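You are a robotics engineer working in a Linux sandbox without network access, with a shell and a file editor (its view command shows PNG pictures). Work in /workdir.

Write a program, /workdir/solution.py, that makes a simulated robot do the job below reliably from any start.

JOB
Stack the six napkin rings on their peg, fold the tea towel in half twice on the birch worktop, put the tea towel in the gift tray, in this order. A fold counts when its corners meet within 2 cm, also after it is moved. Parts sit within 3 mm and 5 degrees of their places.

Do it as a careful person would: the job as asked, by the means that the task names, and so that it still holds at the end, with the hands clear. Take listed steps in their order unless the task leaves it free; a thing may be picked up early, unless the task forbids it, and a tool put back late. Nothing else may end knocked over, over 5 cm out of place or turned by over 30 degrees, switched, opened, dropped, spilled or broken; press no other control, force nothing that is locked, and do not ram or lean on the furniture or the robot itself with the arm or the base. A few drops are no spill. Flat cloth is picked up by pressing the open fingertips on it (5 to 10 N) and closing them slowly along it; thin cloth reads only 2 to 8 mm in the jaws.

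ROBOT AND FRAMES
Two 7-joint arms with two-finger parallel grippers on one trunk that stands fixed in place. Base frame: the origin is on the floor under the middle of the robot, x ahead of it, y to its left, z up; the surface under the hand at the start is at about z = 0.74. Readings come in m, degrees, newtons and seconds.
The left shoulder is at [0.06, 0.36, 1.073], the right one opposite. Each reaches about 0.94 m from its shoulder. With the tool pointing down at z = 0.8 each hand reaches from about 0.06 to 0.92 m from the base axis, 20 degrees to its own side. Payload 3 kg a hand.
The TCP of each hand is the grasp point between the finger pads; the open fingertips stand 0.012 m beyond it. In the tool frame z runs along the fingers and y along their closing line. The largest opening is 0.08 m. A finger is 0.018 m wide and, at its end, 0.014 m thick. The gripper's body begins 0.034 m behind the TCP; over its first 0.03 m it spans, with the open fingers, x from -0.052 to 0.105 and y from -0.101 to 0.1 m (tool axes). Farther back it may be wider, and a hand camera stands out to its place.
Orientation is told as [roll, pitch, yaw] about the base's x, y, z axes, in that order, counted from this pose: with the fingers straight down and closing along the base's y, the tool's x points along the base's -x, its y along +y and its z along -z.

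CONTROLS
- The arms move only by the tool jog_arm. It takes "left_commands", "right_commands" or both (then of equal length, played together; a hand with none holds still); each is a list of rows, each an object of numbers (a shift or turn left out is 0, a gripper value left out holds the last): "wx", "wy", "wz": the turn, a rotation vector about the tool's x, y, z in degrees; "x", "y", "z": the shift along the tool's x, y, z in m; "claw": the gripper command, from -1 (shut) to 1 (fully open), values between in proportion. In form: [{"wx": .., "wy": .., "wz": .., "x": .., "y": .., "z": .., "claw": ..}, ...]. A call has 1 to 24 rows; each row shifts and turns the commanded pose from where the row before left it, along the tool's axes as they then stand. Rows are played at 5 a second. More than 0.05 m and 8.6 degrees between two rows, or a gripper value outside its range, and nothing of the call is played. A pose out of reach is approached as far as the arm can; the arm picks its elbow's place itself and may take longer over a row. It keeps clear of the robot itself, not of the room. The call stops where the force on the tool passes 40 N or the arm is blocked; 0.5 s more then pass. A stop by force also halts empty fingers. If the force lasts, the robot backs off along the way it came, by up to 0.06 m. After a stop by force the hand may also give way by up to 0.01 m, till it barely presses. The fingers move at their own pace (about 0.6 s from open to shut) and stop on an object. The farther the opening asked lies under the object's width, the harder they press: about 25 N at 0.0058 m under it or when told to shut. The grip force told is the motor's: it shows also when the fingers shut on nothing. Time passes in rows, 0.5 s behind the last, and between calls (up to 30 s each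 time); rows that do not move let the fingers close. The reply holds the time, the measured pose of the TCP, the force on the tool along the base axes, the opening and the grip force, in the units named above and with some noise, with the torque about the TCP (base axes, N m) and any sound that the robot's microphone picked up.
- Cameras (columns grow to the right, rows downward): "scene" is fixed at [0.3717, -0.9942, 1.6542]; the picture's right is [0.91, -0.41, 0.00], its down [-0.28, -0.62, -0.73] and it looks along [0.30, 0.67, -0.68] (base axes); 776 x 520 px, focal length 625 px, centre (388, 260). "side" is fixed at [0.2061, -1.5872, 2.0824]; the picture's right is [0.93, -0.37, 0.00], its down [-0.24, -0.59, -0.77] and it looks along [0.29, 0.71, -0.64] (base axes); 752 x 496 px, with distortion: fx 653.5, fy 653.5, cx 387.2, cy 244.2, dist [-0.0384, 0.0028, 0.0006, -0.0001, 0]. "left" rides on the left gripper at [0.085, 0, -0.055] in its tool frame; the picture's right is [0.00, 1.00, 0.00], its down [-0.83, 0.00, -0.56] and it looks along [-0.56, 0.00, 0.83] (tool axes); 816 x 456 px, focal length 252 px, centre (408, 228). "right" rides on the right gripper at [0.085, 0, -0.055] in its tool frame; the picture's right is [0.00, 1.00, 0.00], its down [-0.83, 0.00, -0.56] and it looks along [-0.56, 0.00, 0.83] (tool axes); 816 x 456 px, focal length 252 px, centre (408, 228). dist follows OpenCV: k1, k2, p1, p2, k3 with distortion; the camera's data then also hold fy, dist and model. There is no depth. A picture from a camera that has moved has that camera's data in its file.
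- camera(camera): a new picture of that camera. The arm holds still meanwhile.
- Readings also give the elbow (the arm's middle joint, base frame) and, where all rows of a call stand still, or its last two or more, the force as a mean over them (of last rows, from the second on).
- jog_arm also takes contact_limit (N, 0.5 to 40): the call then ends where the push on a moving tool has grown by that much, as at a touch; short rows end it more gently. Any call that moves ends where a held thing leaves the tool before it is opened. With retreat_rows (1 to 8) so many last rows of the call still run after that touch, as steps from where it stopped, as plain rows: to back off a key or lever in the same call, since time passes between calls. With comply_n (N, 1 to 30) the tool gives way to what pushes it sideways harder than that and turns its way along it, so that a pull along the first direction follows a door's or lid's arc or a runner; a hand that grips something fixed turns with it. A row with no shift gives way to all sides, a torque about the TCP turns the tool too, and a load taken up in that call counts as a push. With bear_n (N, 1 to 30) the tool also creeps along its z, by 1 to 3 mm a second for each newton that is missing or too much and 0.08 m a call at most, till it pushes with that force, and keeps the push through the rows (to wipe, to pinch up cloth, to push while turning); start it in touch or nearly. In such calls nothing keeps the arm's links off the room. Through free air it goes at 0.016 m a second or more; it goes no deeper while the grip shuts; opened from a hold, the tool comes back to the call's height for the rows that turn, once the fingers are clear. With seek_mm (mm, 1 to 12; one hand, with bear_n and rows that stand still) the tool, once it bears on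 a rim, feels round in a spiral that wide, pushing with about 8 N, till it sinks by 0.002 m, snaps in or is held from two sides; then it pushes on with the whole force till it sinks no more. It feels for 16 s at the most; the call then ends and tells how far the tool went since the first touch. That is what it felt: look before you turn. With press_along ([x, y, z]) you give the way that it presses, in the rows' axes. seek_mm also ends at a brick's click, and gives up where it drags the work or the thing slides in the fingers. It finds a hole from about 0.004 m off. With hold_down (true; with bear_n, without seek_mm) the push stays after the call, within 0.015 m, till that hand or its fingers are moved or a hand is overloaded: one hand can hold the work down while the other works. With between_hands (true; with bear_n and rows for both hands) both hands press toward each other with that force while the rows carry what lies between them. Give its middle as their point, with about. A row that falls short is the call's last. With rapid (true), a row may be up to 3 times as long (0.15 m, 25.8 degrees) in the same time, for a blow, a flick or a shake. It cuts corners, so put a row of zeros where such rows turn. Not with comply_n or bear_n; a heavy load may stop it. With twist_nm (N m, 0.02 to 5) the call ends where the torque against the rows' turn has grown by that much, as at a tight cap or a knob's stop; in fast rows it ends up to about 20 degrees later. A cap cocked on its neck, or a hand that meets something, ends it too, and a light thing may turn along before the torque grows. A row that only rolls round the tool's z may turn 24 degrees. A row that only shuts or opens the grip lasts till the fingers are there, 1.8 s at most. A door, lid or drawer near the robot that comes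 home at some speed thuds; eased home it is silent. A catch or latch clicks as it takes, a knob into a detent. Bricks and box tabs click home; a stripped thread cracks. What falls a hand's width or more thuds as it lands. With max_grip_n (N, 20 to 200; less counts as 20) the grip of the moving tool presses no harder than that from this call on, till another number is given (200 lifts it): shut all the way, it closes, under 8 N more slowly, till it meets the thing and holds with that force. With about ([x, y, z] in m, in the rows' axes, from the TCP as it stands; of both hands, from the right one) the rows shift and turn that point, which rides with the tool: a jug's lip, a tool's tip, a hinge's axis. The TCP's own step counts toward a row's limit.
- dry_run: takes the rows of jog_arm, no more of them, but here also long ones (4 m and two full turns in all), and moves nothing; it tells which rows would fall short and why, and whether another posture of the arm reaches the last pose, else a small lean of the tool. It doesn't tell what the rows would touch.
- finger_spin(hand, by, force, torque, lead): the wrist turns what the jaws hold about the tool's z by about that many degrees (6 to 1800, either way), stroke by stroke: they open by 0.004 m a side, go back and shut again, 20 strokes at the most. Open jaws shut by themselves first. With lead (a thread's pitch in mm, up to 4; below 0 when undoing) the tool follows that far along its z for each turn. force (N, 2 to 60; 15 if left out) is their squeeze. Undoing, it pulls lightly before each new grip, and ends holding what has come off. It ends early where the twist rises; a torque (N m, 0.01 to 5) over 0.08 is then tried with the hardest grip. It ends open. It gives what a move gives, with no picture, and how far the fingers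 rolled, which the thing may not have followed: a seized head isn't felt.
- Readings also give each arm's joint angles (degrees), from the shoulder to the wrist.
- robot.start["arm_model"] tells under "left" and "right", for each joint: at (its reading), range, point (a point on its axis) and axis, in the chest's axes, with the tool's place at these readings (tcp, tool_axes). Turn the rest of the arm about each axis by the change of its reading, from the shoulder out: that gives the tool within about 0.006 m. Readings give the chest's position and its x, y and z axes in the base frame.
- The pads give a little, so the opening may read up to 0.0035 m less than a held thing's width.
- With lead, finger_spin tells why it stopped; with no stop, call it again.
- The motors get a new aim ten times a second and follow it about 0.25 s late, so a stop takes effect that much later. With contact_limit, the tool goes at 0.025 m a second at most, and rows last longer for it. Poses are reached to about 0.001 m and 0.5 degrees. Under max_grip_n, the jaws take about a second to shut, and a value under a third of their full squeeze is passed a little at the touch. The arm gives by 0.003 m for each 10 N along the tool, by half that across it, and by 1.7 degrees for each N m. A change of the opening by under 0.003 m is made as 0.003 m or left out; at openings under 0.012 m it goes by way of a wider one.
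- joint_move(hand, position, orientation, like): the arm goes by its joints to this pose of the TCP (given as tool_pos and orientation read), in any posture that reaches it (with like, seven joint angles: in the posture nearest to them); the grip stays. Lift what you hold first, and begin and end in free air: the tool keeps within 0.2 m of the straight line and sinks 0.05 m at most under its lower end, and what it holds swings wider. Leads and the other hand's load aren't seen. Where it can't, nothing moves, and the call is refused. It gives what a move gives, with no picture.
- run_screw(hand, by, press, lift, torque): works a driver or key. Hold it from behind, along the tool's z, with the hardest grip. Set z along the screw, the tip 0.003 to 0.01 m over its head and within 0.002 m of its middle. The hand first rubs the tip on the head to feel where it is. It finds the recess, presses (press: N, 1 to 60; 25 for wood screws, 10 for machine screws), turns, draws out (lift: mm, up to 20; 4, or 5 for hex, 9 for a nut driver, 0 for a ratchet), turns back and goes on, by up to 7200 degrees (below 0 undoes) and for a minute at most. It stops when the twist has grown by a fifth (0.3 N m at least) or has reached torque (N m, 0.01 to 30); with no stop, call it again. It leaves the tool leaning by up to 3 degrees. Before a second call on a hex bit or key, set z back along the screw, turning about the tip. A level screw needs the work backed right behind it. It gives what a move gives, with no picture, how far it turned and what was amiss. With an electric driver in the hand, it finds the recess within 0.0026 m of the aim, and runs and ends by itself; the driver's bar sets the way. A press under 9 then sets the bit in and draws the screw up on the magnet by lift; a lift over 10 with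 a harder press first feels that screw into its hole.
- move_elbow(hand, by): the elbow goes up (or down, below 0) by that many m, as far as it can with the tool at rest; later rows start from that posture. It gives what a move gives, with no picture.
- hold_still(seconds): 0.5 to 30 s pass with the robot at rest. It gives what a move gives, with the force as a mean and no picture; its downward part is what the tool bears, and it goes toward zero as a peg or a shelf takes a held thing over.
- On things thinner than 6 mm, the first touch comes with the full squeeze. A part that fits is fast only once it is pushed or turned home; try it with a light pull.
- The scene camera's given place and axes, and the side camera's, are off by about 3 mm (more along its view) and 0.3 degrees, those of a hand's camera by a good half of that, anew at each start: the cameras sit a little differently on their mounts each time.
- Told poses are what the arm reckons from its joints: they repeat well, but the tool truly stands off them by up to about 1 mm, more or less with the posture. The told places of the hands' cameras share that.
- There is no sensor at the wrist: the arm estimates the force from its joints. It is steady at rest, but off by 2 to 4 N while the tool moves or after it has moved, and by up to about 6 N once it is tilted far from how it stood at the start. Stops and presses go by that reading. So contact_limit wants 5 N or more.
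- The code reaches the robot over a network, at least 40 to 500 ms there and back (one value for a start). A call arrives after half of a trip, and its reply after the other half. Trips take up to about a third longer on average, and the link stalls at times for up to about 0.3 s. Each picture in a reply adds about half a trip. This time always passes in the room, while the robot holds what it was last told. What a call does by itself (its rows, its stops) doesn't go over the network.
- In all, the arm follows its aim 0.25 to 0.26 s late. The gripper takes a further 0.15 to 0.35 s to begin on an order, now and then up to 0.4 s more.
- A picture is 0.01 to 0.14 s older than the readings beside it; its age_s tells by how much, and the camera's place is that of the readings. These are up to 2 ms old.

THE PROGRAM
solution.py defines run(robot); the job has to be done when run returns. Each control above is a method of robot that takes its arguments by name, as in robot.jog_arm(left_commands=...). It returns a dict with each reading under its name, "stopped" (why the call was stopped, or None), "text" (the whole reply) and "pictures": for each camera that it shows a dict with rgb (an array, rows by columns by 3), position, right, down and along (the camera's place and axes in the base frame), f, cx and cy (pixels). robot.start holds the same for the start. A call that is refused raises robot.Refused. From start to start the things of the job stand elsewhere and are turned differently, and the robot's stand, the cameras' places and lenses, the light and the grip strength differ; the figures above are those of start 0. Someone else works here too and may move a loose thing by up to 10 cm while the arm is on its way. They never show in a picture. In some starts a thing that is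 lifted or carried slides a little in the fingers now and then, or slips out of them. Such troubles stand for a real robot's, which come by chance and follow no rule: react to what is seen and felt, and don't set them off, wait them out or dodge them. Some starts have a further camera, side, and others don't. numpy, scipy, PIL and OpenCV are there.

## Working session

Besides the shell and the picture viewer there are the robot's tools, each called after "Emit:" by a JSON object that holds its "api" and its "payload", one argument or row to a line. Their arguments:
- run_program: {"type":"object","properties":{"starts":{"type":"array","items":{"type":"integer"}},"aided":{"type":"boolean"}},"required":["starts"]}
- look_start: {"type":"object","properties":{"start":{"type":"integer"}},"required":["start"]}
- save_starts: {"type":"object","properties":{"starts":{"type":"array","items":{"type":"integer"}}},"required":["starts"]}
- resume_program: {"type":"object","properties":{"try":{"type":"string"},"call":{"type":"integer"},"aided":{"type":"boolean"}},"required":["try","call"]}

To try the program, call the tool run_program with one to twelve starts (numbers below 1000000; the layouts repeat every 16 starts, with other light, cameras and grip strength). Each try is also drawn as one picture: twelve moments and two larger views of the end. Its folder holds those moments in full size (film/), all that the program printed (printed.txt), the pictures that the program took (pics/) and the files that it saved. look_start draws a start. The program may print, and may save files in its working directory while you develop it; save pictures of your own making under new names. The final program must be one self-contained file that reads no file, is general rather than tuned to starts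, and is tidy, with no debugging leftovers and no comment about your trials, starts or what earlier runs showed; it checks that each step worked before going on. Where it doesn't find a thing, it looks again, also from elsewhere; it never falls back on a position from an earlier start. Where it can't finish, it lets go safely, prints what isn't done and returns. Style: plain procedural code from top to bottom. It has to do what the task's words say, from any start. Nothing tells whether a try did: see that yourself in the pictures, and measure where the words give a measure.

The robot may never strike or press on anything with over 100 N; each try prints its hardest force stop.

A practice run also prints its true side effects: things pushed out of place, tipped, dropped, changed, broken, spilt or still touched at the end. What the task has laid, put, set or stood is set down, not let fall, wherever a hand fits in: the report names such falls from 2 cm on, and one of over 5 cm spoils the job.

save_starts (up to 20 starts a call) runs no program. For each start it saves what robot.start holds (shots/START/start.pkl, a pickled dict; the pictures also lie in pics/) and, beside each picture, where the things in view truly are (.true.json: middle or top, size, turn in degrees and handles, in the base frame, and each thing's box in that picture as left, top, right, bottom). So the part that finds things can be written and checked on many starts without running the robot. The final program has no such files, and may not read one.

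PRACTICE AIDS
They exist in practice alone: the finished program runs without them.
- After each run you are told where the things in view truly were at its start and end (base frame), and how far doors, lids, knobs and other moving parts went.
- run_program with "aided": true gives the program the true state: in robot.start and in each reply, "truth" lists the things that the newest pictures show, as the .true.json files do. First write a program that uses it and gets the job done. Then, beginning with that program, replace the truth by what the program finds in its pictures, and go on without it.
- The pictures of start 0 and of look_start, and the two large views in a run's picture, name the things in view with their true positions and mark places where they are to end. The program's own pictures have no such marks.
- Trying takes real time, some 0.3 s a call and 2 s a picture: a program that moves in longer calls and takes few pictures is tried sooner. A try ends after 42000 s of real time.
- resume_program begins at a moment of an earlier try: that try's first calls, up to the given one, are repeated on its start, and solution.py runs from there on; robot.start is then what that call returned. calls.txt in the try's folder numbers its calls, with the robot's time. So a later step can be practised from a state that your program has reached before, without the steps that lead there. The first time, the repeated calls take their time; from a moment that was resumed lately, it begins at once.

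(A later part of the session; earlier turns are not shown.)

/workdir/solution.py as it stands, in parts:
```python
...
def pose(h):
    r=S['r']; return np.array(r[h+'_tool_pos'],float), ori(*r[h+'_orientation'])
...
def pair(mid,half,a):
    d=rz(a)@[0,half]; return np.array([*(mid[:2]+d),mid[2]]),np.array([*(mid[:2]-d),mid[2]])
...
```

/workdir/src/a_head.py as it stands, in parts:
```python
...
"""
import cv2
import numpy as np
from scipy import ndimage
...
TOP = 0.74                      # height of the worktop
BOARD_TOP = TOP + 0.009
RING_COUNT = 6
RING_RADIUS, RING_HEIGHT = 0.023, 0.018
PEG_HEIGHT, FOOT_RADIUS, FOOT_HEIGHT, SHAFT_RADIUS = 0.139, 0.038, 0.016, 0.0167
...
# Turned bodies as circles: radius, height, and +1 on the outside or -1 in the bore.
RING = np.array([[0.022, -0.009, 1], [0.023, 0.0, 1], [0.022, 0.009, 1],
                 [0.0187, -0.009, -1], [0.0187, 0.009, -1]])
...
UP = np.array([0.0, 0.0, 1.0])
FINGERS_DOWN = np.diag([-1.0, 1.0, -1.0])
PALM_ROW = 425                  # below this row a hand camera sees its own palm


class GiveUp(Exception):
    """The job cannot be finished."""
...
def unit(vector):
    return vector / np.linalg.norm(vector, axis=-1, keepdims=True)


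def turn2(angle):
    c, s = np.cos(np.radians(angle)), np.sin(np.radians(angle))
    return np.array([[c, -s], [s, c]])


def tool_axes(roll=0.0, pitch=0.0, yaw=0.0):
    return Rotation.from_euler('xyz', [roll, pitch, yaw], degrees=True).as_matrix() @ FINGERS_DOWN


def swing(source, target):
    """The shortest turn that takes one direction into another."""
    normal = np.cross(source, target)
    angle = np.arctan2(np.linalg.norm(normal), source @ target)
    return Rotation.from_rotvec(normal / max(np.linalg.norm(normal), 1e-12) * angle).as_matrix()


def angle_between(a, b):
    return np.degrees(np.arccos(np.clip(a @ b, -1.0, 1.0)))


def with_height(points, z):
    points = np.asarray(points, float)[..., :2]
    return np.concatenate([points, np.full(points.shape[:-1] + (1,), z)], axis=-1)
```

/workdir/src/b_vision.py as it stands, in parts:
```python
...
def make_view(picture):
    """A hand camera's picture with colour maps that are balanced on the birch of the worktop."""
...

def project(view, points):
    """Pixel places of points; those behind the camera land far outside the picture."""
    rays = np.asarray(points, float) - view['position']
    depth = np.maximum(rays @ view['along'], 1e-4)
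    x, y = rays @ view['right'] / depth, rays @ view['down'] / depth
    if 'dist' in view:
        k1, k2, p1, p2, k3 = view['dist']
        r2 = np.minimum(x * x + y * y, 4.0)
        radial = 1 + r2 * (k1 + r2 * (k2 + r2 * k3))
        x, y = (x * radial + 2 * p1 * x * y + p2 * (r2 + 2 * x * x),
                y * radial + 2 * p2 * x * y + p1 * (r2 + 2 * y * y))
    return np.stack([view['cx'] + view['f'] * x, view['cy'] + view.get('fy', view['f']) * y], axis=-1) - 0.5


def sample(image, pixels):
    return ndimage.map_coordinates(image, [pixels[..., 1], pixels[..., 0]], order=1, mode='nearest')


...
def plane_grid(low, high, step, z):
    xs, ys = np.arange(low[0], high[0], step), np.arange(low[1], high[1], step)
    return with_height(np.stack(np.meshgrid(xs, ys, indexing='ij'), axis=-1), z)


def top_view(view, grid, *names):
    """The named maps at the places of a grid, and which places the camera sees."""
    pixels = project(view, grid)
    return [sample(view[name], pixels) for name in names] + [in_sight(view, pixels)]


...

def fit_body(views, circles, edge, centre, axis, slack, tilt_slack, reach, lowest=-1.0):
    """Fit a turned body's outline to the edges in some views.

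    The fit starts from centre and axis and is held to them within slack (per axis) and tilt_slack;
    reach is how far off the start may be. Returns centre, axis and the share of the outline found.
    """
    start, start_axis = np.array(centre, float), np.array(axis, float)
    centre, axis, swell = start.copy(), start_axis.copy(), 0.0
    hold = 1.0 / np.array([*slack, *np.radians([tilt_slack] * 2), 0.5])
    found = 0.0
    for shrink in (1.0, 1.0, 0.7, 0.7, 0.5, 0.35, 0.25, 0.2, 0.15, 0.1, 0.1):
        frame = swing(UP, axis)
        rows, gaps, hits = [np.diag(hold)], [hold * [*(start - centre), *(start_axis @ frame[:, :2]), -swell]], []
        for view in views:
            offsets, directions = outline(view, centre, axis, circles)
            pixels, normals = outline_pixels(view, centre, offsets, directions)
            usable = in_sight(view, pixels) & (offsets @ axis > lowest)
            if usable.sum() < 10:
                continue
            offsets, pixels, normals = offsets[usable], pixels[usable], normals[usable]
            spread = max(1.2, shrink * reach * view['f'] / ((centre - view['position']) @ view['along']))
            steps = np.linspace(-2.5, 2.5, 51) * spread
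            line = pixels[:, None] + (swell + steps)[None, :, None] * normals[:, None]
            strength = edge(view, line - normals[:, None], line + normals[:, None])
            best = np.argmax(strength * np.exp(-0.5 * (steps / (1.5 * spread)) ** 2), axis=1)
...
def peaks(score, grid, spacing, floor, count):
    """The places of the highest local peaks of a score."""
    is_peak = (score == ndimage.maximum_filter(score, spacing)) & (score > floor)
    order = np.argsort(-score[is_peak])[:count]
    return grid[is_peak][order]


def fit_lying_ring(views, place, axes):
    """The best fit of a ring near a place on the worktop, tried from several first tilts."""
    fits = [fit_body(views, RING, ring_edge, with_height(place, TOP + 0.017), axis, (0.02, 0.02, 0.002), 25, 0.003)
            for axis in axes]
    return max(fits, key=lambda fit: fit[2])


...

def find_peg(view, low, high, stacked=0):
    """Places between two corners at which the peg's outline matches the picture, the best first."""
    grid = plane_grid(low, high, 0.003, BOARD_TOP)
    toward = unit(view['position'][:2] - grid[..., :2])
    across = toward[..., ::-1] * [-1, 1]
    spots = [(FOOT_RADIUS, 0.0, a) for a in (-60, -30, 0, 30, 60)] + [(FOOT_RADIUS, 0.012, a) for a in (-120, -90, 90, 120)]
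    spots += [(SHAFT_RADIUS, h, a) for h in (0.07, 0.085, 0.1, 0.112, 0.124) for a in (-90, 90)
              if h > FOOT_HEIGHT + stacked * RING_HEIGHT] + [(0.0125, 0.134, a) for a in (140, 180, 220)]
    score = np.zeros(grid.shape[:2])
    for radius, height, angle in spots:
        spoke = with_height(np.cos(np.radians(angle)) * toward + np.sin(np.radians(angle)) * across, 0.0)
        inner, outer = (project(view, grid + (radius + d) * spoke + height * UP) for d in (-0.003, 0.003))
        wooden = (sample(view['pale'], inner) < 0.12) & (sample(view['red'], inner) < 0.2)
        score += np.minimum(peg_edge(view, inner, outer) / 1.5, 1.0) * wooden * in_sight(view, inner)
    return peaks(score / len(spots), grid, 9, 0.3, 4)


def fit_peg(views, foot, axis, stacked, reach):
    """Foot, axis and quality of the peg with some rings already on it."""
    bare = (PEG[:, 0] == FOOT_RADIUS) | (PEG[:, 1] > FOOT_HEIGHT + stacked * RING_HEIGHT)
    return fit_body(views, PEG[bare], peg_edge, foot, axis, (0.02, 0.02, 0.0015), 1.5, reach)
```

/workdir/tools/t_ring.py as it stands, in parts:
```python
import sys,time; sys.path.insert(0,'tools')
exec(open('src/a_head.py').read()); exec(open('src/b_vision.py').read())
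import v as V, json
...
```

View /workdir/runs/015_start1/film.png

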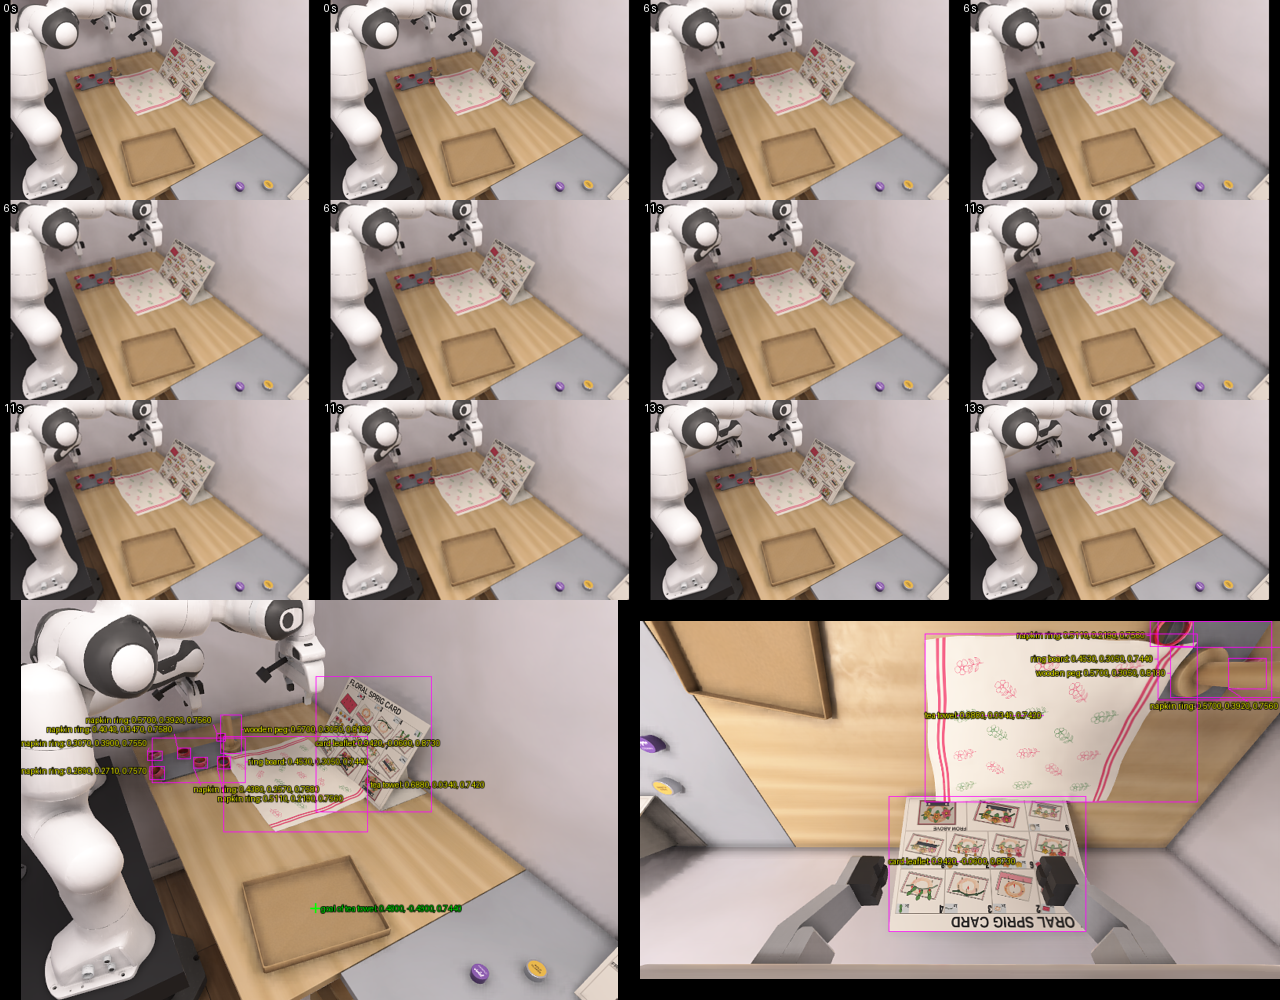

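```bash
cd /workdir; python3 - <<'E'
s=open('src/a_head.py').read()
s=s.replace("RING = np.array([[0.022, -0.009, 1], [0.023, 0.0, 1], [0.022, 0.009, 1],","RING = np.array([[0.0225, -0.009, 1], [0.0228, 0.0, 1], [0.0225, 0.009, 1],")
s=s.replace('''PALM_ROW = 425                  # below this row a hand camera sees its own palm
''','''LEFT_SHOULDER = np.array([0.06, 0.36, 1.073])
TIP, PALM = 0.012, 0.034        # fingertips beyond the TCP, gripper body behind it
PALM_ROW = 425                  # below this row a hand camera sees its own palm
PAD_SEEN = np.array([0.04355, 0.0369, 0.0915])      # middle of an open pad in its camera's axes

# The hand as boxes in its own axes (low corner, high corner): body, camera.
HAND_BOXES = np.array([[[-0.052, -0.101, -0.3], [0.036, 0.101, -PALM]],
                       [[0.0, -0.032, -0.3], [0.105, 0.032, -PALM]]])
''')
s=s.replace('''def tool_axes(roll=0.0, pitch=0.0, yaw=0.0):
    return Rotation.from_euler('xyz', [roll, pitch, yaw], degrees=True).as_matrix() @ FINGERS_DOWN


''','')
s+='''def pose(place, yaw=0.0, lean=(0.0, 0.0)):
    """A hand's pose as six numbers: the TCP, the yaw, and how far its top leans toward x and y."""
    return np.array([*place, yaw, *lean], float)


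def axes_of(hand_pose):
    yaw, lean_x, lean_y = hand_pose[3:]
    turn = Rotation.from_rotvec([-lean_y, lean_x, 0], degrees=True) * Rotation.from_euler('z', yaw, degrees=True)
    return turn.as_matrix() @ FINGERS_DOWN


def pose_of(place, axes):
    lean = swing(UP, -axes[:, 2])
    upright = lean.T @ axes @ FINGERS_DOWN
    about = Rotation.from_matrix(lean).as_rotvec(degrees=True)
    return pose(place, np.degrees(np.arctan2(upright[1, 0], upright[0, 0])), (about[1], -about[0]))


def backed_off(hand_pose, distance):
    """The pose drawn back along the fingers."""
    return np.concatenate([hand_pose[:3] - distance * axes_of(hand_pose)[:, 2], hand_pose[3:]])


def at_height(hand_pose, z):
    return np.concatenate([hand_pose[:2], [z], hand_pose[3:]])


'''
open('src/a_head.py','w').write(s)
s=open('src/b_vision.py').read()
s=s.replace("def fit_body(views, circles, edge, centre, axis, slack, tilt_slack, reach, lowest=-1.0):","def fit_body(views, circles, edge, centre, axis, slack, tilt_slack, reach):")
s=s.replace(" & (offsets @ axis > lowest)","")
s=s.replace('''def project(view, points):''','''def mount_error(picture):
    """How far a hand camera sits off its told place, in its own axes, from where it sees the open pads."""
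    grey = cv2.GaussianBlur(picture['rgb'].astype(np.float32).max(axis=2), (0, 0), 0.7)
    middle = np.array([picture['cx'], picture['cy']])
    pads = []
    for side in (-1, 1):
        u, v = np.round(middle + picture['f'] * PAD_SEEN[:2] * [side, 1] / PAD_SEEN[2]).astype(int)
        window = grey[v - 55:v + 55, u - 50:u + 50]
        black = np.median(window[45:65, 42:58])
        finger = np.median(grey[v + 25:v + 35, u + side * 38 - 4:u + side * 38 + 4])
        dark = cv2.morphologyEx((window < black + 0.4 * (finger - black)).astype(np.uint8), cv2.MORPH_OPEN,
                                cv2.getStructuringElement(cv2.MORPH_ELLIPSE, (11, 11)))
        labels = ndimage.label(dark)[0]
        blob = ndimage.binary_fill_holes(labels == labels[55, 50])
        if not (dark[55, 50] and 1700 < blob.sum() < 3000):
            return None
        pads.append(np.array(ndimage.center_of_mass(blob))[::-1] + [u - 49.5, v - 54.5] - middle)
    scale = 2 * PAD_SEEN[0] / (pads[1][0] - pads[0][0])
    return PAD_SEEN * [0, 1, 1] - scale * np.array([*(pads[0] + pads[1]) / 2, picture['f']])


def project(view, points):''')
i=s.index('def fit_lying_ring'); j=s.index('def find_peg')
s=s[:i]+'''def fit_lying_ring(views, place, axes, reach=0.003):
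    """The best fit of a ring near a place on the worktop, tried from several first tilts."""
    fits = [fit_body(views, RING, ring_edge, with_height(place, TOP + 0.017), axis, (0.02, 0.02, 0.003), 25, reach)
            for axis in axes]
    return max(fits, key=lambda fit: fit[2])


def find_rings(views, low, high):
    """Centre, axis and quality of the rings that lie between two corners, the surest first."""
    step = 0.002
    grid = plane_grid(low, high, step, TOP + 0.018)
    radius = np.hypot(*np.mgrid[-19:20, -19:20]) * step
    band, around = (radius > 0.016) & (radius < 0.025), (radius > 0.031) & (radius < 0.038)
    score = np.zeros(grid.shape[:2])
    for view in views:
        red, seen = top_view(view, grid, 'red')
        red = np.clip(red / 0.45, 0, 1) * seen
        score = np.maximum(score, cv2.filter2D(red, -1, band / band.sum() - 0.7 * around / around.sum()))
    tilts = [UP] + [unit(np.array([x, y, 2.7])) for x, y in ((1, 0), (-1, 0), (0, 1), (0, -1))]
    fits = [fit_lying_ring(views, place, tilts) for place in peaks(score, grid, 15, 0.3, 12)]
    rings = []
    for ring in sorted(fits, key=lambda fit: -fit[2]):
        if ring[2] > 0.5 and all(np.linalg.norm(ring[0] - other[0]) > 0.03 for other in rings):
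            rings.append(ring)
    return rings


def fit_held_ring(view, centre, axis, hand_axes):
    """The ring between the fingers; if it is not where it is expected, where it may have slid to."""
    best = fit_body([view], RING, ring_edge, centre, axis, (0.005, 0.005, 0.005), 15, 0.002)
    for ahead, aside, tilt in itertools.product((0.0, 0.007), (0.0, -0.007, 0.007), (0, -25, 25)):
        if best[2] > 0.8:
            break
        turn = Rotation.from_rotvec(tilt * hand_axes[:, 1], degrees=True)
        fit = fit_body([view], RING, ring_edge, centre + hand_axes @ [aside, 0, ahead], turn.apply(axis),
                       (0.005, 0.005, 0.005), 15, 0.002)
        best = max(best, fit, key=lambda one: one[2])
    return best


'''+s[j:]
s=s.replace("def find_peg(view, low, high, stacked=0):","def peg_places(view, low, high, stacked):")
s+='''def find_peg(views, low, high, stacked):
    """Foot and axis of the peg, or None."""
    fits = [fit_peg(views, place, UP, stacked, 0.003) for view in views for place in peg_places(view, low, high, stacked)]
    best = max(fits, key=lambda fit: fit[2], default=None)
    return best[:2] if best and best[2] > 0.7 else None


def count_stacked(view, peg):
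    """How many rings sit on the peg: the levels, from the foot up, at which the shaft is hidden by red."""
    foot, axis = peg
    toward = unit(view['position'][:2] - foot[:2])
    spokes = with_height([turn2(angle) @ toward for angle in range(-60, 61, 10)], 0.0)
    for level in range(RING_COUNT):
        heights = FOOT_HEIGHT + RING_HEIGHT * (level + np.array([0.45, 0.6, 0.75]))
        pixels = project(view, foot + SHAFT_RADIUS * spokes + heights[:, None, None] * axis)
        if np.mean(sample(view['red'], pixels) > 0.2) < 0.5:
            return level
    return RING_COUNT


def worktop_limits(views):
    """The x of the worktop's near edge and the y of its left edge, behind which the wall stands."""
    grid = plane_grid((0.1, -0.1), (0.8, 0.95), 0.005, TOP)
    votes, looks = np.zeros(grid.shape[:2]), np.zeros(grid.shape[:2])
    for view in views:
        red, pale, light, seen = top_view(view, grid, 'red', 'pale', 'light')
        votes += seen & (np.abs(red) < 0.08) & (pale < 0.12) & (light > -0.55)
        looks += seen
    labels = ndimage.label(ndimage.binary_opening(votes > 0.5 * looks, iterations=2))[0]
    birch = labels == 1 + np.argmax(np.bincount(labels.ravel(), minlength=2)[1:])
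    rows, columns = np.flatnonzero(birch.sum(axis=1) > 25), np.flatnonzero(birch.sum(axis=0) > 25)
    if not len(rows) or not len(columns):
        return None
    return grid[rows[0], 0, 0], grid[0, columns[-1], 1]


'''
open('src/b_vision.py','w').write(s)
s=open('src/a_head.py').read().replace("import cv2\n","import itertools\n\nimport cv2\n"); open('src/a_head.py','w').write(s)
E
cat > src/d_motion.py <<'E'
# ---------------------------------------------------------------- moving and looking

def hand_pose(cell, hand):
    now = cell['now']
    turn = Rotation.from_euler('xyz', now[hand + '_orientation'], degrees=True)
    return pose_of(now[hand + '_tool_pos'], turn.as_matrix() @ FINGERS_DOWN)


def opening(cell, hand):
    return cell['now'][hand + '_width']


def claw_for(width):
    return float(np.clip(width / 0.04 - 1, -1, 1))


def row_between(a, b):
    """The row that takes a hand from one pose to the next."""
    axes = axes_of(a)
    shift = (b[:3] - a[:3]) @ axes
    turn = Rotation.from_matrix(axes.T @ axes_of(b)).as_rotvec(degrees=True)
    return dict(zip(('x', 'y', 'z', 'wx', 'wy', 'wz'), map(float, [*shift, *turn])))


def play(cell, rows, **limits):
    """Play rows for one hand or both; returns why they were stopped, or None."""
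    for first in range(0, len(next(iter(rows.values()))), 24):
        part = {hand + '_commands': own[first:first + 24] for hand, own in rows.items()}
        cell['now'] = cell['robot'].jog_arm(**part, **limits)
        if cell['now']['stopped']:
            return cell['now']['stopped']
    return None


def move(cell, paths, step=0.04, width=None, **limits):
    """Move one hand or both through lists of poses of equal length; returns whether they arrived."""
    ways = np.array([[hand_pose(cell, hand), *path] for hand, path in paths.items()])
    rows = {hand: [] for hand in paths}
    for begin, end in zip(ways[:, :-1].swapaxes(0, 1), ways[:, 1:].swapaxes(0, 1)):
        change = np.linalg.norm((end - begin).reshape(-1, 2, 3), axis=2) / [step, 8.0]
        poses = np.linspace(begin, end, int(change.max()) + 2, axis=1)
        for hand, own in zip(paths, poses):
            rows[hand] += [row_between(a, b) for a, b in zip(own[:-1], own[1:])]
    if width is not None:
        for own in rows.values():
            own[0]['claw'] = claw_for(width)
    stopped = play(cell, rows, **limits)
    return not stopped and all(np.linalg.norm(hand_pose(cell, hand)[:3] - path[-1][:3]) < 0.008
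                               for hand, path in paths.items())


def travel(cell, paths, **options):
    """A move through free air that has to arrive."""
    if not move(cell, paths, **options):
        if not move(cell, {hand: path[-1:] for hand, path in paths.items()}, **options):
            raise GiveUp('a hand cannot get to its place (%s)' % cell['now']['stopped'])


def in_reach(cell, hand, path):
    way = [hand_pose(cell, hand), *path]
    rows = [row_between(a, b) for a, b in zip(way[:-1], way[1:])]
    return 'fall short' not in cell['robot'].dry_run(**{hand + '_commands': rows})['text']


def set_opening(cell, hands, width):
    return play(cell, {hand: [{'claw': claw_for(width)}] for hand in hands})


def look(cell, hand):
    """A new view from a hand's camera, whose place is corrected by where it sees its own open fingers."""
    picture = cell['robot'].camera(camera=hand)['pictures'][hand]
    errors = cell['mount'][hand]
    if opening(cell, hand) > 0.0795:
        error = mount_error(picture)
        errors += [] if error is None else [error]
    view = make_view(picture)
    view['opening'] = opening(cell, hand)
    if errors:
        view['position'] = view['position'] + np.median(errors, axis=0) @ [view['right'], view['down'], view['along']]
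    return view


E
cat > src/e_rings.py <<'E'
# ---------------------------------------------------------------- stacking the rings

TRAVEL_HEIGHT = BOARD_TOP + PEG_HEIGHT + 0.06
RING_OPENING = 0.064
RING_AREA = (0.22, 0.0), (0.82, 0.7)
SURVEY_POSES = [pose((0.38, 0.38, 1.0), lean=(8, 0)), pose((0.53, 0.3, 1.0)),
                pose((0.66, 0.36, 1.0)), pose((0.48, 0.14, 1.0), lean=(8, 0))]


def rise(cell, hand, height):
    """Draw a hand back along its fingers until it is at least that high."""
    now = hand_pose(cell, hand)
    if now[2] < height - 0.005:
        travel(cell, {hand: [backed_off(now, (height - now[2]) / -axes_of(now)[2, 2])]})


def survey_rings(cell):
    """Find the peg, count the rings on it and find the loose ones; look from more places if some are missing."""
    rise(cell, 'left', TRAVEL_HEIGHT)
    views = cell['ring views'] = []
    for place in SURVEY_POSES:
        travel(cell, {'left': [place]}, width=0.08)
        views.append(look(cell, 'left'))
        if len(views) < 2:
            continue
        cell['edges'] = cell['edges'] or worktop_limits(views)
        cell['peg'] = find_peg(views, *RING_AREA, cell['stacked'])
        if cell['peg'] is None or cell['edges'] is None:
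            continue
        foot = cell['peg'][0]
        cell['stacked'] = count_stacked(max(views[:2], key=lambda view: np.linalg.norm(view['position'] - foot)), cell['peg'])
        loose = [ring for ring in find_rings(views, *RING_AREA) if np.linalg.norm((ring[0] - foot)[:2]) > 0.04]
        cell['rings'] = loose[:RING_COUNT - cell['stacked']]
        if len(cell['rings']) + cell['stacked'] == RING_COUNT and all(ring[2] > 0.65 for ring in cell['rings']):
            return
    if cell['peg'] is None or cell['edges'] is None:
        raise GiveUp('the peg on the worktop was not found')
    if not cell['rings']:
        raise GiveUp('%d of the rings were not found' % (RING_COUNT - cell['stacked']))


def box_distance(points, boxes):
    """The distance of each point from the nearest of some boxes, below zero inside one."""
    beyond = np.maximum(boxes[:, None, 0] - points, points - boxes[:, None, 1])
    return (np.linalg.norm(np.maximum(beyond, 0), axis=2) + np.minimum(beyond.max(axis=2), 0)).min(axis=0)


def ring_grasps(cell, ring, like=None):
    """Poses for gripping a ring with the pads flat on its sides, the roomiest and easiest first."""
    centre, axis = ring[:2]
    foot, peg_axis = cell['peg']
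    spokes = with_height([turn2(angle)[0] for angle in range(0, 360, 15)], 0.0)
    heights = np.arange(0.02, PEG_HEIGHT - 0.01, 0.01)
    shaft = foot + heights[:, None] * peg_axis
    girth = np.where(heights < FOOT_HEIGHT + RING_HEIGHT * cell['stacked'] + 0.01, RING_RADIUS + 0.002, SHAFT_RADIUS)
    rims = [foot + FOOT_RADIUS * spokes + FOOT_HEIGHT * UP]
    rims += [other[0] + RING_RADIUS * spokes @ swing(UP, other[1]).T + 0.009 * other[1]
             for other in cell['rings'] if other is not ring]
    rims = np.concatenate(rims)
    inner, outer = RING_OPENING / 2, RING_OPENING / 2 + 0.018
    boxes = np.concatenate([HAND_BOXES, [[[-0.01, inner, -0.3], [0.01, outer, TIP]],
                                         [[-0.01, -outer, -0.3], [0.01, -inner, TIP]]]])
    corners = np.array([[box[i, 0], box[j, 1], box[1, 2]] for box in boxes for i in (0, 1) for j in (0, 1)])
    tip_height = min(BOARD_TOP + 0.002, centre[2] - 0.003)
    bearing = np.degrees(np.arctan2(*(centre - LEFT_SHOULDER)[1::-1]))
    ranked = []
    for yaw, pitch in itertools.product(range(-150, 101, 10), range(-45, 46, 5)):
        axes = swing(UP, axis) @ Rotation.from_euler('yz', [pitch, yaw], degrees=True).as_matrix() @ FINGERS_DOWN
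        along = axes[:, 2]
        tips = (corners[8:] * [0.9, 0.9, 1]) @ axes[2]
        depth = max((centre[2] + tips.min() - tip_height) / -along[2], -0.004)
        place = centre + min(depth - 0.0, 0.0) * -along if False else centre - np.clip(-depth, 0.004, 0.012) * along
        hand_up = -along
        outward = unit(place - LEFT_SHOULDER - ((place - LEFT_SHOULDER) @ UP) * UP)
        wrists = place + np.array([[0.207], [0.26], [0.32]]) * hand_up - 0.088 * unit(outward - (outward @ hand_up) * hand_up)
        wanting = [0.014 - (box_distance((shaft - place) @ axes, boxes) - girth).min(),
                   0.007 - box_distance((rims - place) @ axes, boxes).min(),
                   BOARD_TOP + 0.008 - (place[2] + corners[:8] @ axes[2]).min(),
                   0.224 - np.linalg.norm(wrists - LEFT_SHOULDER, axis=1).min(),
                   max((place + 0.3 * hand_up)[1] + 0.09, (place[1] + corners @ axes[1]).max() + 0.015) - cell['edges'][1]]
        cost = 2000 * np.maximum(wanting, 0).sum() + 0.12 * abs(pitch) + 0.02 * abs(yaw) + max(yaw - bearing - 100, 0)
        cost += 0.25 * abs(np.degrees(np.arcsin(axes[2, 1]))) + 0.05 * angle_between(hand_up, UP)
        grasp = pose_of(place, axes)
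        if like is not None:
            cost += 0.06 * np.linalg.norm(grasp[3:] - like[3:])
        ranked.append((cost, grasp))
    return [grasp for cost, grasp in sorted(ranked, key=lambda pair: pair[0])]


def entry_for(grasp):
    return backed_off(grasp, (TRAVEL_HEIGHT - grasp[2]) / -axes_of(grasp)[2, 2])


def pick_ring(cell, ring):
    """Look at a ring from close by and lift it; returns its centre and axis in the hand, or None."""
    grasps = ring_grasps(cell, ring)
    grasp = next((one for one in grasps[:8] if in_reach(cell, 'left', [entry_for(one), one])), grasps[0])
    path = [entry_for(grasp), backed_off(grasp, 0.065)]
    for _ in range(3):
        if not move(cell, {'left': path}, width=RING_OPENING):
            return None
        view = look(cell, 'left')
        seen = fit_lying_ring([view], ring[0], [ring[1], UP], 0.004)
        if seen[2] < 0.65:
            return None
        if np.linalg.norm(seen[0] - ring[0]) < 0.004:
            seen = fit_lying_ring([view, view] + cell['ring views'], seen[0], [seen[1]], 0.002)
        cell['rings'] = [seen if other is ring else other for other in cell['rings']]
        ring, before = seen, grasp
        grasp = ring_grasps(cell, ring, like=before)[0]
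        if np.linalg.norm(grasp[:3] - before[:3]) < 0.007 and np.linalg.norm(grasp[3:] - before[3:]) < 13:
            break
        path = [entry_for(before), entry_for(grasp), backed_off(grasp, 0.065)]
    move(cell, {'left': [backed_off(grasp, 0.05), backed_off(grasp, 0.02)]}, step=0.02)
    move(cell, {'left': [grasp]}, step=0.01, contact_limit=8)
    reached = hand_pose(cell, 'left')
    if np.linalg.norm(reached[:3] - grasp[:3]) > 0.005:
        return None
    set_opening(cell, ['left'], 0.0)
    if abs(opening(cell, 'left') - 0.045) > 0.004:
        set_opening(cell, ['left'], RING_OPENING)
        return None
    cell['rings'] = [other for other in cell['rings'] if other is not ring]
    move(cell, {'left': [backed_off(grasp, 0.02), entry_for(grasp)]}, step=0.03)
    return (ring[0] - reached[:3]) @ axes_of(reached) * [1, 0, 1], ring[1] @ axes_of(reached)


def holds_ring(cell):
    return opening(cell, 'left') > 0.035


def look_in_hand(cell, held):
    """A view, and the ring's centre and axis in the hand as it shows them (None if it does not)."""
    view, now = look(cell, 'left'), hand_pose(cell, 'left')
    axes = axes_of(now)
    centre, axis, quality = fit_held_ring(view, now[:3] + axes @ held[0], axes @ held[1], axes)
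    return view, ((centre - now[:3]) @ axes, axis @ axes) if quality > 0.6 else None


def over_peg(cell):
    """The upright pose from which the left camera sees the whole peg past a held ring."""
    return pose(with_height(cell['peg'][0] + [0.015, 0, 0], TRAVEL_HEIGHT + 0.005))


def check_peg(cell, view):
    """Measure the peg anew; returns False if it is no longer where it was."""
    foot, axis, quality = fit_peg([view], *cell['peg'], cell['stacked'], 0.003)
    if quality > 0.7:
        cell['peg'] = foot, axis
        return True
    cell['peg'] = find_peg([view], *RING_AREA, cell['stacked']) or cell['peg']
    return False


def threading_pose(cell, held, height):
    """The pose that holds the ring on the peg's axis with its middle that high above the peg's foot."""
    foot, axis = cell['peg']
    axes = swing(FINGERS_DOWN @ held[1], axis) @ FINGERS_DOWN
    return pose_of(foot + height * axis - axes @ held[0], axes)


def thread_ring(cell, held):
    """Bring the held ring over the peg, lower it as far as the hand can follow, and let it go there."""
    above = PEG_HEIGHT + RING_HEIGHT / 2 + 0.008
    for attempt in range(6):
        if not holds_ring(cell):
            return
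        rise(cell, 'left', TRAVEL_HEIGHT)
        move(cell, {'left': [over_peg(cell) - pose((0.04 * (attempt % 3 == 2), 0, 0))]}, step=0.035)
        if not holds_ring(cell):
            return
        view, seen = look_in_hand(cell, held)
        held = seen or held
        if not check_peg(cell, view):
            continue
        ready = threading_pose(cell, held, above)
        move(cell, {'left': [threading_pose(cell, held, above + 0.025), ready]}, step=0.02)
        if not holds_ring(cell):
            return
        view, seen = look_in_hand(cell, held)
        held = seen or held
        foot, _, quality = fit_peg([view], *cell['peg'], cell['stacked'], 0.002)
        better = threading_pose(cell, held, above)
        if quality < 0.4 or np.linalg.norm(foot - cell['peg'][0]) > 0.005 or np.linalg.norm(better[:3] - ready[:3]) > 0.006:
            continue
        slant = -axes_of(better)[:, 2] @ cell['peg'][1]
        palm_stop = PEG_HEIGHT - SHAFT_RADIUS - (PALM + held[0][2] - SHAFT_RADIUS - 0.004) / slant
        seat = FOOT_HEIGHT + RING_HEIGHT * (cell['stacked'] + 0.5) + 0.001
        lowest = threading_pose(cell, held, max(palm_stop, seat))
        move(cell, {'left': [better, lowest]}, step=0.008, contact_limit=6)
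        now = hand_pose(cell, 'left')
        threaded = (now[:3] + axes_of(now) @ held[0] - cell['peg'][0]) @ cell['peg'][1] < PEG_HEIGHT - 0.01
        if threaded:
            set_opening(cell, ['left'], RING_OPENING)
        move(cell, {'left': [threading_pose(cell, held, above + 0.02)]}, step=0.025)
        if threaded:
            return
    raise GiveUp('a ring does not go on the peg')


def stack_rings(cell):
    for _ in range(RING_COUNT + 10):
        if not cell['rings']:
            survey_rings(cell)
        if cell['stacked'] == RING_COUNT:
            return
        ring = min(cell['rings'], key=lambda one: np.linalg.norm(one[0] - cell['peg'][0]))
        held = pick_ring(cell, ring)
        if held is None:
            cell['rings'] = []
            continue
        thread_ring(cell, held)
        rise(cell, 'left', TRAVEL_HEIGHT - 0.03)
        travel(cell, {'left': [over_peg(cell) - pose((0.06, 0, 0))]}, width=0.08)
        view = look(cell, 'left')
        cell['stacked'] += 1
        if not check_peg(cell, view) or count_stacked(view, cell['peg']) != cell['stacked']:
            cell['rings'] = []
        elif cell['stacked'] == RING_COUNT:
            return
        cell['stacked'] = min(cell['stacked'], RING_COUNT)
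    raise GiveUp('the rings could not all be stacked')


E
python3 - <<'E'
s=open('/workdir/src/e_rings.py').read()
a=s.index("        tips = (corners[8:]"); b=s.index("        hand_up = -along")
s=s[:a]+'''        lowest_tip = centre[2] + (corners[8:] * [0.9, 0.9, 1] @ axes[2]).min()
        place = centre - np.clip((tip_height - lowest_tip) / -along[2], 0.004, 0.012) * along
'''+s[b:]
open('/workdir/src/e_rings.py','w').write(s)
E
cat > src/z_run.py <<'E'
def run(robot):
    cell = {'robot': robot, 'now': robot.start, 'mount': {'left': [], 'right': []},
            'edges': None, 'peg': None, 'stacked': 0, 'rings': []}
    try:
        travel(cell, {'right': [pose((0.48, -0.3, 1.05))], 'left': [SURVEY_POSES[0]]})
        stack_rings(cell)
    except GiveUp as trouble:
        print('Not finished:', trouble)
E
cat > src/dbg.py <<'E'


# ======== debug layer (development only)
import pickle, time, traceback
DBG = {'log': [], 'truth': None, 'n': 0}
np.set_printoptions(suppress=True, precision=4, linewidth=200)
class Proxy:
    def __init__(self, robot):
        self.r = robot; self.start = robot.start; self.Refused = robot.Refused
        DBG['truth'] = robot.start.get('truth'); DBG['last'] = robot.start
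    def __getattr__(self, name):
        f = getattr(self.r, name)
        def g(**kw):
            r = f(**kw); DBG['n'] += 1
            if r.get('truth'): DBG['truth'] = r['truth']
            if 'left_tool_pos' in r: DBG['last'] = r
            DBG['log'].append((DBG['n'], name, {k: v for k, v in kw.items() if 'commands' not in k}, {k: v for k, v in r.items() if k not in ('pictures',)}))
            if r.get('stopped'): say('STOP', name, {k: v for k, v in kw.items() if 'commands' not in k}, r['stopped'], r.get('left_tool_pos'), r.get('left_force'), r.get('right_tool_pos'), r.get('right_force'))
            if 'sound' in r.get('text', ''): say('SOUND', [l for l in r['text'].splitlines() if 'sound' in l])
            return r
        return g
def say(*a):
    with open('dbg.txt', 'a') as f: print('[%d t=%.0f]' % (DBG['n'], DBG['last']['t']), *a, file=f)
def truth(name): return [t for t in (DBG['truth'] or []) if t['name'] == name]
def wrap(name, after=None, before=None):
    f = globals().get(name)
    if f is None: return
    def g(*a, **k):
        if before: before(*a, **k)
        r = f(*a, **k)
        if after: after(r, *a, **k)
        return r
    globals()[name] = g
def mm(v): return np.round(np.asarray(v) * 1000, 1).tolist()
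def ring_txt(ring):
    T = truth('napkin ring'); s = '%s tilt %.0f q%.2f' % (np.round(ring[0], 3), angle_between(ring[1], UP), ring[2] if len(ring) > 2 else 0)
    if T:
        t = min(T, key=lambda t: np.linalg.norm(ring[0] - t['centre'])); s += ' err %s true tilt %s' % (mm(ring[0] - t['centre']), t['tilt'])
    return s
def peg_txt(peg):
    if peg is None: return 'None'
    T = truth('wooden peg'); s = '%s tilt %.1f' % (np.round(peg[0], 4), angle_between(peg[1], UP))
    if T: s += ' err %s true tilt %s' % (mm(peg[0] + peg[1] * .0695 - T[0]['centre']), T[0]['tilt'])
    return s
def _survey(r, cell):
    say('survey', len(cell['ring views']), 'views; edges', cell['edges'], 'stacked', cell['stacked'], 'peg', peg_txt(cell['peg']), 'mount', [mm(e) for e in cell['mount']['left'][-2:]])
    for g in cell['rings']: say('    ', ring_txt(g))
wrap('survey_rings', _survey)
wrap('ring_grasps', lambda r, cell, ring, like=None: say('grasp', ring_txt(ring), '->', np.round(r[0], 3)))
wrap('pick_ring', lambda r, cell, ring: say('picked', None if r is None else (mm(r[0]), np.round(r[1], 2)), 'w', opening(cell, 'left'), 'elbow', cell['now']['left_elbow']))
def _inhand(r, cell, held):
    now = hand_pose(cell, 'left'); A = axes_of(now)
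    say('in hand', None if r[1] is None else (mm(r[1][0]), np.round(r[1][1], 2), ring_txt((now[:3] + A @ r[1][0], A @ r[1][1]))))
wrap('look_in_hand', _inhand)
wrap('fit_peg', lambda r, views, foot, axis, stacked, reach: DBG.__setitem__('pegq', r[2]) or (reach < .0025 and say('   low peg', peg_txt(r), 'q%.2f' % r[2])))
wrap('check_peg', lambda r, cell, view: say('peg', r, peg_txt(cell['peg']), 'q%.2f' % DBG['pegq']))
wrap('count_stacked', lambda r, view, peg: say('count', r))
_run = run
def run(robot):
    t0 = time.time()
    try: _run(Proxy(robot))
    except Exception:
        say(traceback.format_exc()); print(traceback.format_exc()[-600:])
    finally:
        say('end, real time', time.time() - t0); pickle.dump(DBG['log'], open('log.pkl', 'wb'))
E
cat > build.sh <<'E'
#!/bin/sh
cd /workdir
cat src/[a-z]_*.py > solution.py
if [ "$1" != final ]; then cat src/dbg.py >> solution.py; fi
if [ -n "$2" ]; then cat $2 >> solution.py; fi
python3 -c "import ast;ast.parse(open('solution.py').read())"; wc -l solution.py
E
chmod +x build.sh; ./build.sh
cat > tools/t5.py <<'E'
import sys,time; sys.path.insert(0,'.')
from solution import *
p=pose((.3,.2,.9),-130,(10,-20)); print(pose_of(p[:3],axes_of(p)))
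for rings,peg,wall in (([((.289,.271,.757),(-.39,0,.92)),((.307,.39,.755),(-.2,.2,.95)),((.57,.392,.756),(0,.33,.94)),((.511,.219,.756),(0,-.34,.94)),((.404,.347,.758),(0,0,1))],(.57,.305,.749),.53),([((.576,.329,.759),(0,0,1)),((.504,.313,.758),(0,0,1)),((.621,.438,.757),(0,.39,.92))],(.636,.339,.749),.58),([((.579,.218,.757),(0,-.34,.94))],(.614,.282,.749),.53)):
    cell=dict(peg=(np.array(peg),UP),stacked=0,edges=(.26,wall),rings=[(np.array(c),unit(np.array(a,float)),1) for c,a in rings])
    import solution; solution.say=lambda *a:None
    for r in cell['rings']:
        t=time.time(); g=ring_grasps(cell,r); print(r[0],np.round(g[0],3),np.round(g[1],3),round(time.time()-t,2))
E
python3 tools/t5.py
```

```text
744 solution.py
[   0.3    0.2    0.9 -130.    10.   -20. ]
[0.289 0.271 0.757] [ 0.291  0.271  0.765  0.    17.027 -0.   ] [ 0.292  0.271  0.765  0.    22.027 -0.   ] 0.12
[0.307 0.39  0.755] [  0.31    0.389   0.767 -31.116  14.136  -3.537] [  0.31    0.388   0.766 -40.439  15.003 -10.88 ] 0.12
[0.57  0.392 0.756] [  0.57    0.393   0.764 -90.      0.      4.344] [  0.57    0.392   0.763 -90.      0.     -0.656] 0.12
[0.511 0.219 0.756] [  0.511   0.215   0.767 -80.      0.    -19.885] [  0.511   0.215   0.767  80.      0.    -19.885] 0.12
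[0.404 0.347 0.758] [ 0.404  0.347  0.763  0.     0.    -0.   ] [  0.404   0.347   0.763 -10.      0.     -0.   ] 0.12
[0.576 0.329 0.759] [  0.574   0.329   0.765  10.    -14.772  -2.605] [  0.574   0.329   0.765   0.    -15.     -0.   ] 0.13
[0.504 0.313 0.758] [ 0.504  0.313  0.763  0.     0.    -0.   ] [  0.504   0.313   0.763 -10.      0.     -0.   ] 0.11
[0.621 0.438 0.757] [  0.621   0.439   0.764 -90.      0.      7.973] [  0.621   0.438   0.763 -90.      0.      2.973] 0.11
[0.579 0.218 0.757] [  0.579   0.214   0.768  80.      0.    -19.885] [  0.579   0.214   0.768  70.      0.    -19.885] 0.1
```

```bash
cd /workdir; python3 - <<'E'
s=open('/workdir/src/e_rings.py').read()
s=s.replace('''        lowest_tip = centre[2] + (corners[8:] * [0.9, 0.9, 1] @ axes[2]).min()
        place = centre - np.clip((tip_height - lowest_tip) / -along[2], 0.004, 0.012) * along
''','''        tips = corners[8:] * [0.9, 0.9, 1] @ axes.T
        shy = max((-0.0065 - (tips @ axis).min()) / -(along @ axis), (TOP + 0.005 - centre[2] - tips[:, 2].min()) / -along[2])
        place = centre - min(shy, 0.011) * along
''')
s=s.replace("    tip_height = min(BOARD_TOP + 0.002, centre[2] - 0.003)\n","")
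s=s.replace("if np.linalg.norm(reached[:3] - grasp[:3]) > 0.005:","if np.linalg.norm(reached[:3] - grasp[:3]) > 0.007:")
open('/workdir/src/e_rings.py','w').write(s)
E
./build.sh; python3 tools/t5.py
```

```text
744 solution.py
[   0.3    0.2    0.9 -130.    10.   -20. ]
[0.289 0.271 0.757] [ 0.292  0.271  0.768  0.    17.027 -0.   ] [ 0.293  0.271  0.767  0.    22.027 -0.   ] 0.12
[0.307 0.39  0.755] [  0.309   0.389   0.764 -31.116  14.136  -3.537] [  0.31    0.388   0.765 -40.439  15.003 -10.88 ] 0.14
[0.57  0.392 0.756] [  0.57    0.393   0.764 -90.      0.      4.344] [  0.57    0.392   0.764 -90.      0.     -0.656] 0.12
[0.511 0.219 0.756] [  0.511   0.217   0.762 -80.      0.    -19.885] [  0.511   0.217   0.762  80.      0.    -19.885] 0.14
[0.404 0.347 0.758] [ 0.404  0.347  0.764  0.     0.    -0.   ] [  0.404   0.347   0.764 -10.      0.     -0.   ] 0.12
[0.576 0.329 0.759] [  0.574   0.329   0.766  10.    -14.772  -2.605] [  0.574   0.329   0.766   0.    -15.     -0.   ] 0.11
[0.504 0.313 0.758] [ 0.504  0.313  0.764  0.     0.    -0.   ] [  0.504   0.313   0.764 -10.      0.     -0.   ] 0.13
[0.621 0.438 0.757] [  0.621   0.439   0.765 -90.      0.      7.973] [  0.621   0.438   0.765 -90.      0.      2.973] 0.12
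[0.579 0.218 0.757] [  0.579   0.216   0.762  80.      0.    -19.885] [  0.579   0.215   0.764  70.      0.    -19.885] 0.16
```

Emit:
{"api": "run_program", "payload": {
  "starts": [1,3,7,10],
  "aided": true
}}

```text
start 1: the program ran to its end; ended at 151 s after 110 calls; force stops 0; side effects: none; picture: runs/016_start1/film.png
truly, at the start (base frame, m): napkin ring middle [0.289, 0.271, 0.757], turned -130.0 degrees; napkin ring middle [0.307, 0.39, 0.755], turned 133.0 degrees; napkin ring middle [0.438, 0.257, 0.758], turned 174.0 degrees; napkin ring middle [0.404, 0.347, 0.758], turned -60.0 degrees; napkin ring middle [0.511, 0.219, 0.756], turned -48.0 degrees; napkin ring middle [0.57, 0.392, 0.756], turned 92.0 degrees; tea towel middle [0.688, 0.034, 0.742], its own corners [[0.859, 0.268, 0.741], [0.526, 0.261, 0.768], [0.522, -0.19, 0.741], [0.851, -0.191, 0.757]], 100% lying open; birch worktop top [0.648, -0.06, 0.74], turned -90.0 degrees; gift tray top [0.48, -0.49, 0.744], turned -101.0 degrees; wooden peg middle [0.57, 0.305, 0.818], turned -90.0 degrees; ring board middle [0.453, 0.305, 0.744], turned -90.0 degrees; card leaflet middle [0.942, -0.06, 0.873], turned -90.0 degrees
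truly, at the end (base frame, m): napkin ring middle [0.569, 0.306, 0.866], turned -132.0 degrees; napkin ring middle [0.569, 0.305, 0.848], turned -162.0 degrees; napkin ring middle [0.569, 0.305, 0.812], turned 173.0 degrees; napkin ring middle [0.569, 0.305, 0.83], turned -110.0 degrees; napkin ring middle [0.569, 0.305, 0.794], turned 53.0 degrees; napkin ring middle [0.569, 0.305, 0.774], turned -178.0 degrees; tea towel middle [0.635, 0.179, 0.755], its own corners [[0.677, 0.319, 0.741], [0.541, 0.302, 0.781], [0.446, 0.083, 0.741], [0.738, -0.061, 0.741]], 58% lying open; birch worktop top [0.648, -0.06, 0.74], turned -90.0 degrees; gift tray top [0.48, -0.49, 0.744], turned -101.0 degrees; wooden peg middle [0.569, 0.305, 0.818], turned -90.0 degrees; ring board middle [0.453, 0.305, 0.744], turned -90.0 degrees; gift tray middle [0.48, -0.49, 0.752], turned -101.0 degrees

start 3: the program ran to its end; ended at 133 s after 103 calls; force stops 0; side effects: none; picture: runs/016_start3/film.png
truly, at the start (base frame, m): napkin ring middle [0.427, 0.313, 0.758], turned 89.0 degrees; napkin ring middle [0.413, 0.426, 0.758], turned -155.0 degrees; napkin ring middle [0.504, 0.313, 0.758], turned -130.0 degrees; napkin ring middle [0.504, 0.397, 0.758], turned -60.0 degrees; napkin ring middle [0.576, 0.329, 0.759], turned 26.0 degrees; napkin ring middle [0.621, 0.438, 0.757], turned -83.0 degrees; tea towel middle [0.707, 0.111, 0.742], its own corners [[0.919, 0.31, 0.741], [0.589, 0.371, 0.75], [0.501, -0.08, 0.741], [0.832, -0.143, 0.741]], 100% lying open; birch worktop top [0.748, -0.01, 0.74], turned -90.0 degrees; gift tray top [0.612, -0.445, 0.744], turned -95.0 degrees; wooden peg middle [0.636, 0.339, 0.82], turned -84.0 degrees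; ring board middle [0.553, 0.355, 0.744], turned -90.0 degrees
truly, at the end (base frame, m): napkin ring middle [0.636, 0.339, 0.847], turned 42.0 degrees; napkin ring middle [0.635, 0.339, 0.865], turned 146.0 degrees; napkin ring middle [0.636, 0.34, 0.811], turned -139.0 degrees; napkin ring middle [0.635, 0.34, 0.829], turned -120.0 degrees; napkin ring middle [0.634, 0.34, 0.775], turned 26.0 degrees; napkin ring middle [0.634, 0.34, 0.793], turned 13.0 degrees; tea towel middle [0.707, 0.111, 0.742], its own corners [[0.919, 0.31, 0.741], [0.589, 0.371, 0.75], [0.501, -0.08, 0.741], [0.832, -0.143, 0.741]], 100% lying open; birch worktop top [0.748, -0.01, 0.74], turned -90.0 degrees; gift tray top [0.612, -0.445, 0.744], turned -95.0 degrees; wooden peg middle [0.635, 0.339, 0.82], turned -84.0 degrees; ring board middle [0.553, 0.355, 0.744], turned -90.0 degrees; gift tray middle [0.612, -0.445, 0.752], turned -95.0 degrees

start 7: the program ran to its end; ended at 59 s after 33 calls; force stops 0; side effects: none; picture: runs/016_start7/film.png
truly, at the start (base frame, m): napkin ring middle [0.359, 0.253, 0.758], turned -152.0 degrees; napkin ring middle [0.354, 0.367, 0.758], turned 29.0 degrees; napkin ring middle [0.454, 0.263, 0.758], turned -130.0 degrees; napkin ring middle [0.454, 0.347, 0.758], turned -61.0 degrees; napkin ring middle [0.579, 0.218, 0.757], turned -15.0 degrees; napkin ring middle [0.598, 0.392, 0.756], turned -46.0 degrees; tea towel middle [0.646, 0.064, 0.742], its own corners [[0.816, 0.3, 0.741], [0.48, 0.297, 0.75], [0.481, -0.163, 0.741], [0.817, -0.161, 0.741]], 100% lying open; birch worktop top [0.698, -0.06, 0.74], turned -90.0 degrees; gift tray top [0.504, -0.473, 0.744], turned -101.0 degrees; wooden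 peg middle [0.614, 0.282, 0.82], turned -97.0 degrees; ring board middle [0.503, 0.305, 0.744], turned -90.0 degrees
truly, at the end (base frame, m): napkin ring middle [0.359, 0.253, 0.758], turned -152.0 degrees; napkin ring middle [0.354, 0.367, 0.758], turned 29.0 degrees; napkin ring middle [0.454, 0.263, 0.758], turned -130.0 degrees; napkin ring middle [0.454, 0.347, 0.758], turned -61.0 degrees; napkin ring middle [0.613, 0.282, 0.775], turned -96.0 degrees; napkin ring middle [0.6, 0.415, 0.749], turned -17.0 degrees; tea towel middle [0.646, 0.064, 0.742], its own corners [[0.816, 0.3, 0.741], [0.48, 0.297, 0.75], [0.481, -0.163, 0.741], [0.817, -0.161, 0.741]], 100% lying open; birch worktop top [0.698, -0.06, 0.74], turned -90.0 degrees; gift tray top [0.504, -0.473, 0.744], turned -101.0 degrees; ring board middle [0.503, 0.305, 0.744], turned -90.0 degrees; wooden peg middle [0.614, 0.282, 0.82], turned -97.0 degrees; gift tray middle [0.504, -0.473, 0.752], turned -101.0 degrees
Not finished: a hand cannot get to its place (stopped in row 1 (left hand): the arm was blocked; the commanded pose is now the measured one)

start 10: the program ran to its end; ended at 330 s after 182 calls; force stops 0; side effects: none; picture: runs/016_start10/film.png
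truly, at the start (base frame, m): napkin ring middle [0.302, 0.423, 0.758], turned 164.0 degrees; napkin ring middle [0.28, 0.531, 0.754], turned 173.0 degrees; napkin ring middle [0.397, 0.393, 0.758], turned -40.0 degrees; napkin ring middle [0.404, 0.497, 0.758], turned -60.0 degrees; napkin ring middle [0.469, 0.359, 0.754], turned -175.0 degrees; napkin ring middle [0.483, 0.531, 0.758], turned 170.0 degrees; tea towel middle [0.664, 0.173, 0.741], its own corners [[0.82, 0.418, 0.741], [0.484, 0.395, 0.752], [0.512, -0.063, 0.741], [0.845, -0.041, 0.747]], 100% lying open; birch worktop top [0.648, 0.09, 0.74], turned -90.0 degrees; gift tray top [0.5, -0.344, 0.744], turned -96.0 degrees; wooden peg middle [0.57, 0.455, 0.818], turned -90.0 degrees; ring board middle [0.453, 0.455, 0.744], turned -90.0 degrees
truly, at the end (base frame, m): napkin ring middle [0.302, 0.423, 0.758], turned 164.0 degrees; napkin ring middle [0.28, 0.531, 0.754], turned 173.0 degrees; napkin ring middle [0.569, 0.456, 0.828], turned -135.0 degrees; napkin ring middle [0.57, 0.456, 0.81], turned -149.0 degrees; napkin ring middle [0.569, 0.454, 0.792], turned 96.0 degrees; napkin ring middle [0.57, 0.455, 0.774], turned 77.0 degrees; tea towel middle [0.664, 0.173, 0.741], its own corners [[0.82, 0.418, 0.741], [0.484, 0.396, 0.751], [0.512, -0.063, 0.741], [0.845, -0.041, 0.747]], 100% lying open; birch worktop top [0.648, 0.09, 0.74], turned -90.0 degrees; gift tray top [0.5, -0.344, 0.744], turned -96.0 degrees; ring board middle [0.453, 0.455, 0.744], turned -90.0 degrees; wooden peg middle [0.569, 0.455, 0.818], turned -90.0 degrees; gift tray middle [0.5, -0.344, 0.752], turned -96.0 degrees
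Not finished: the rings could not all be stacked
```

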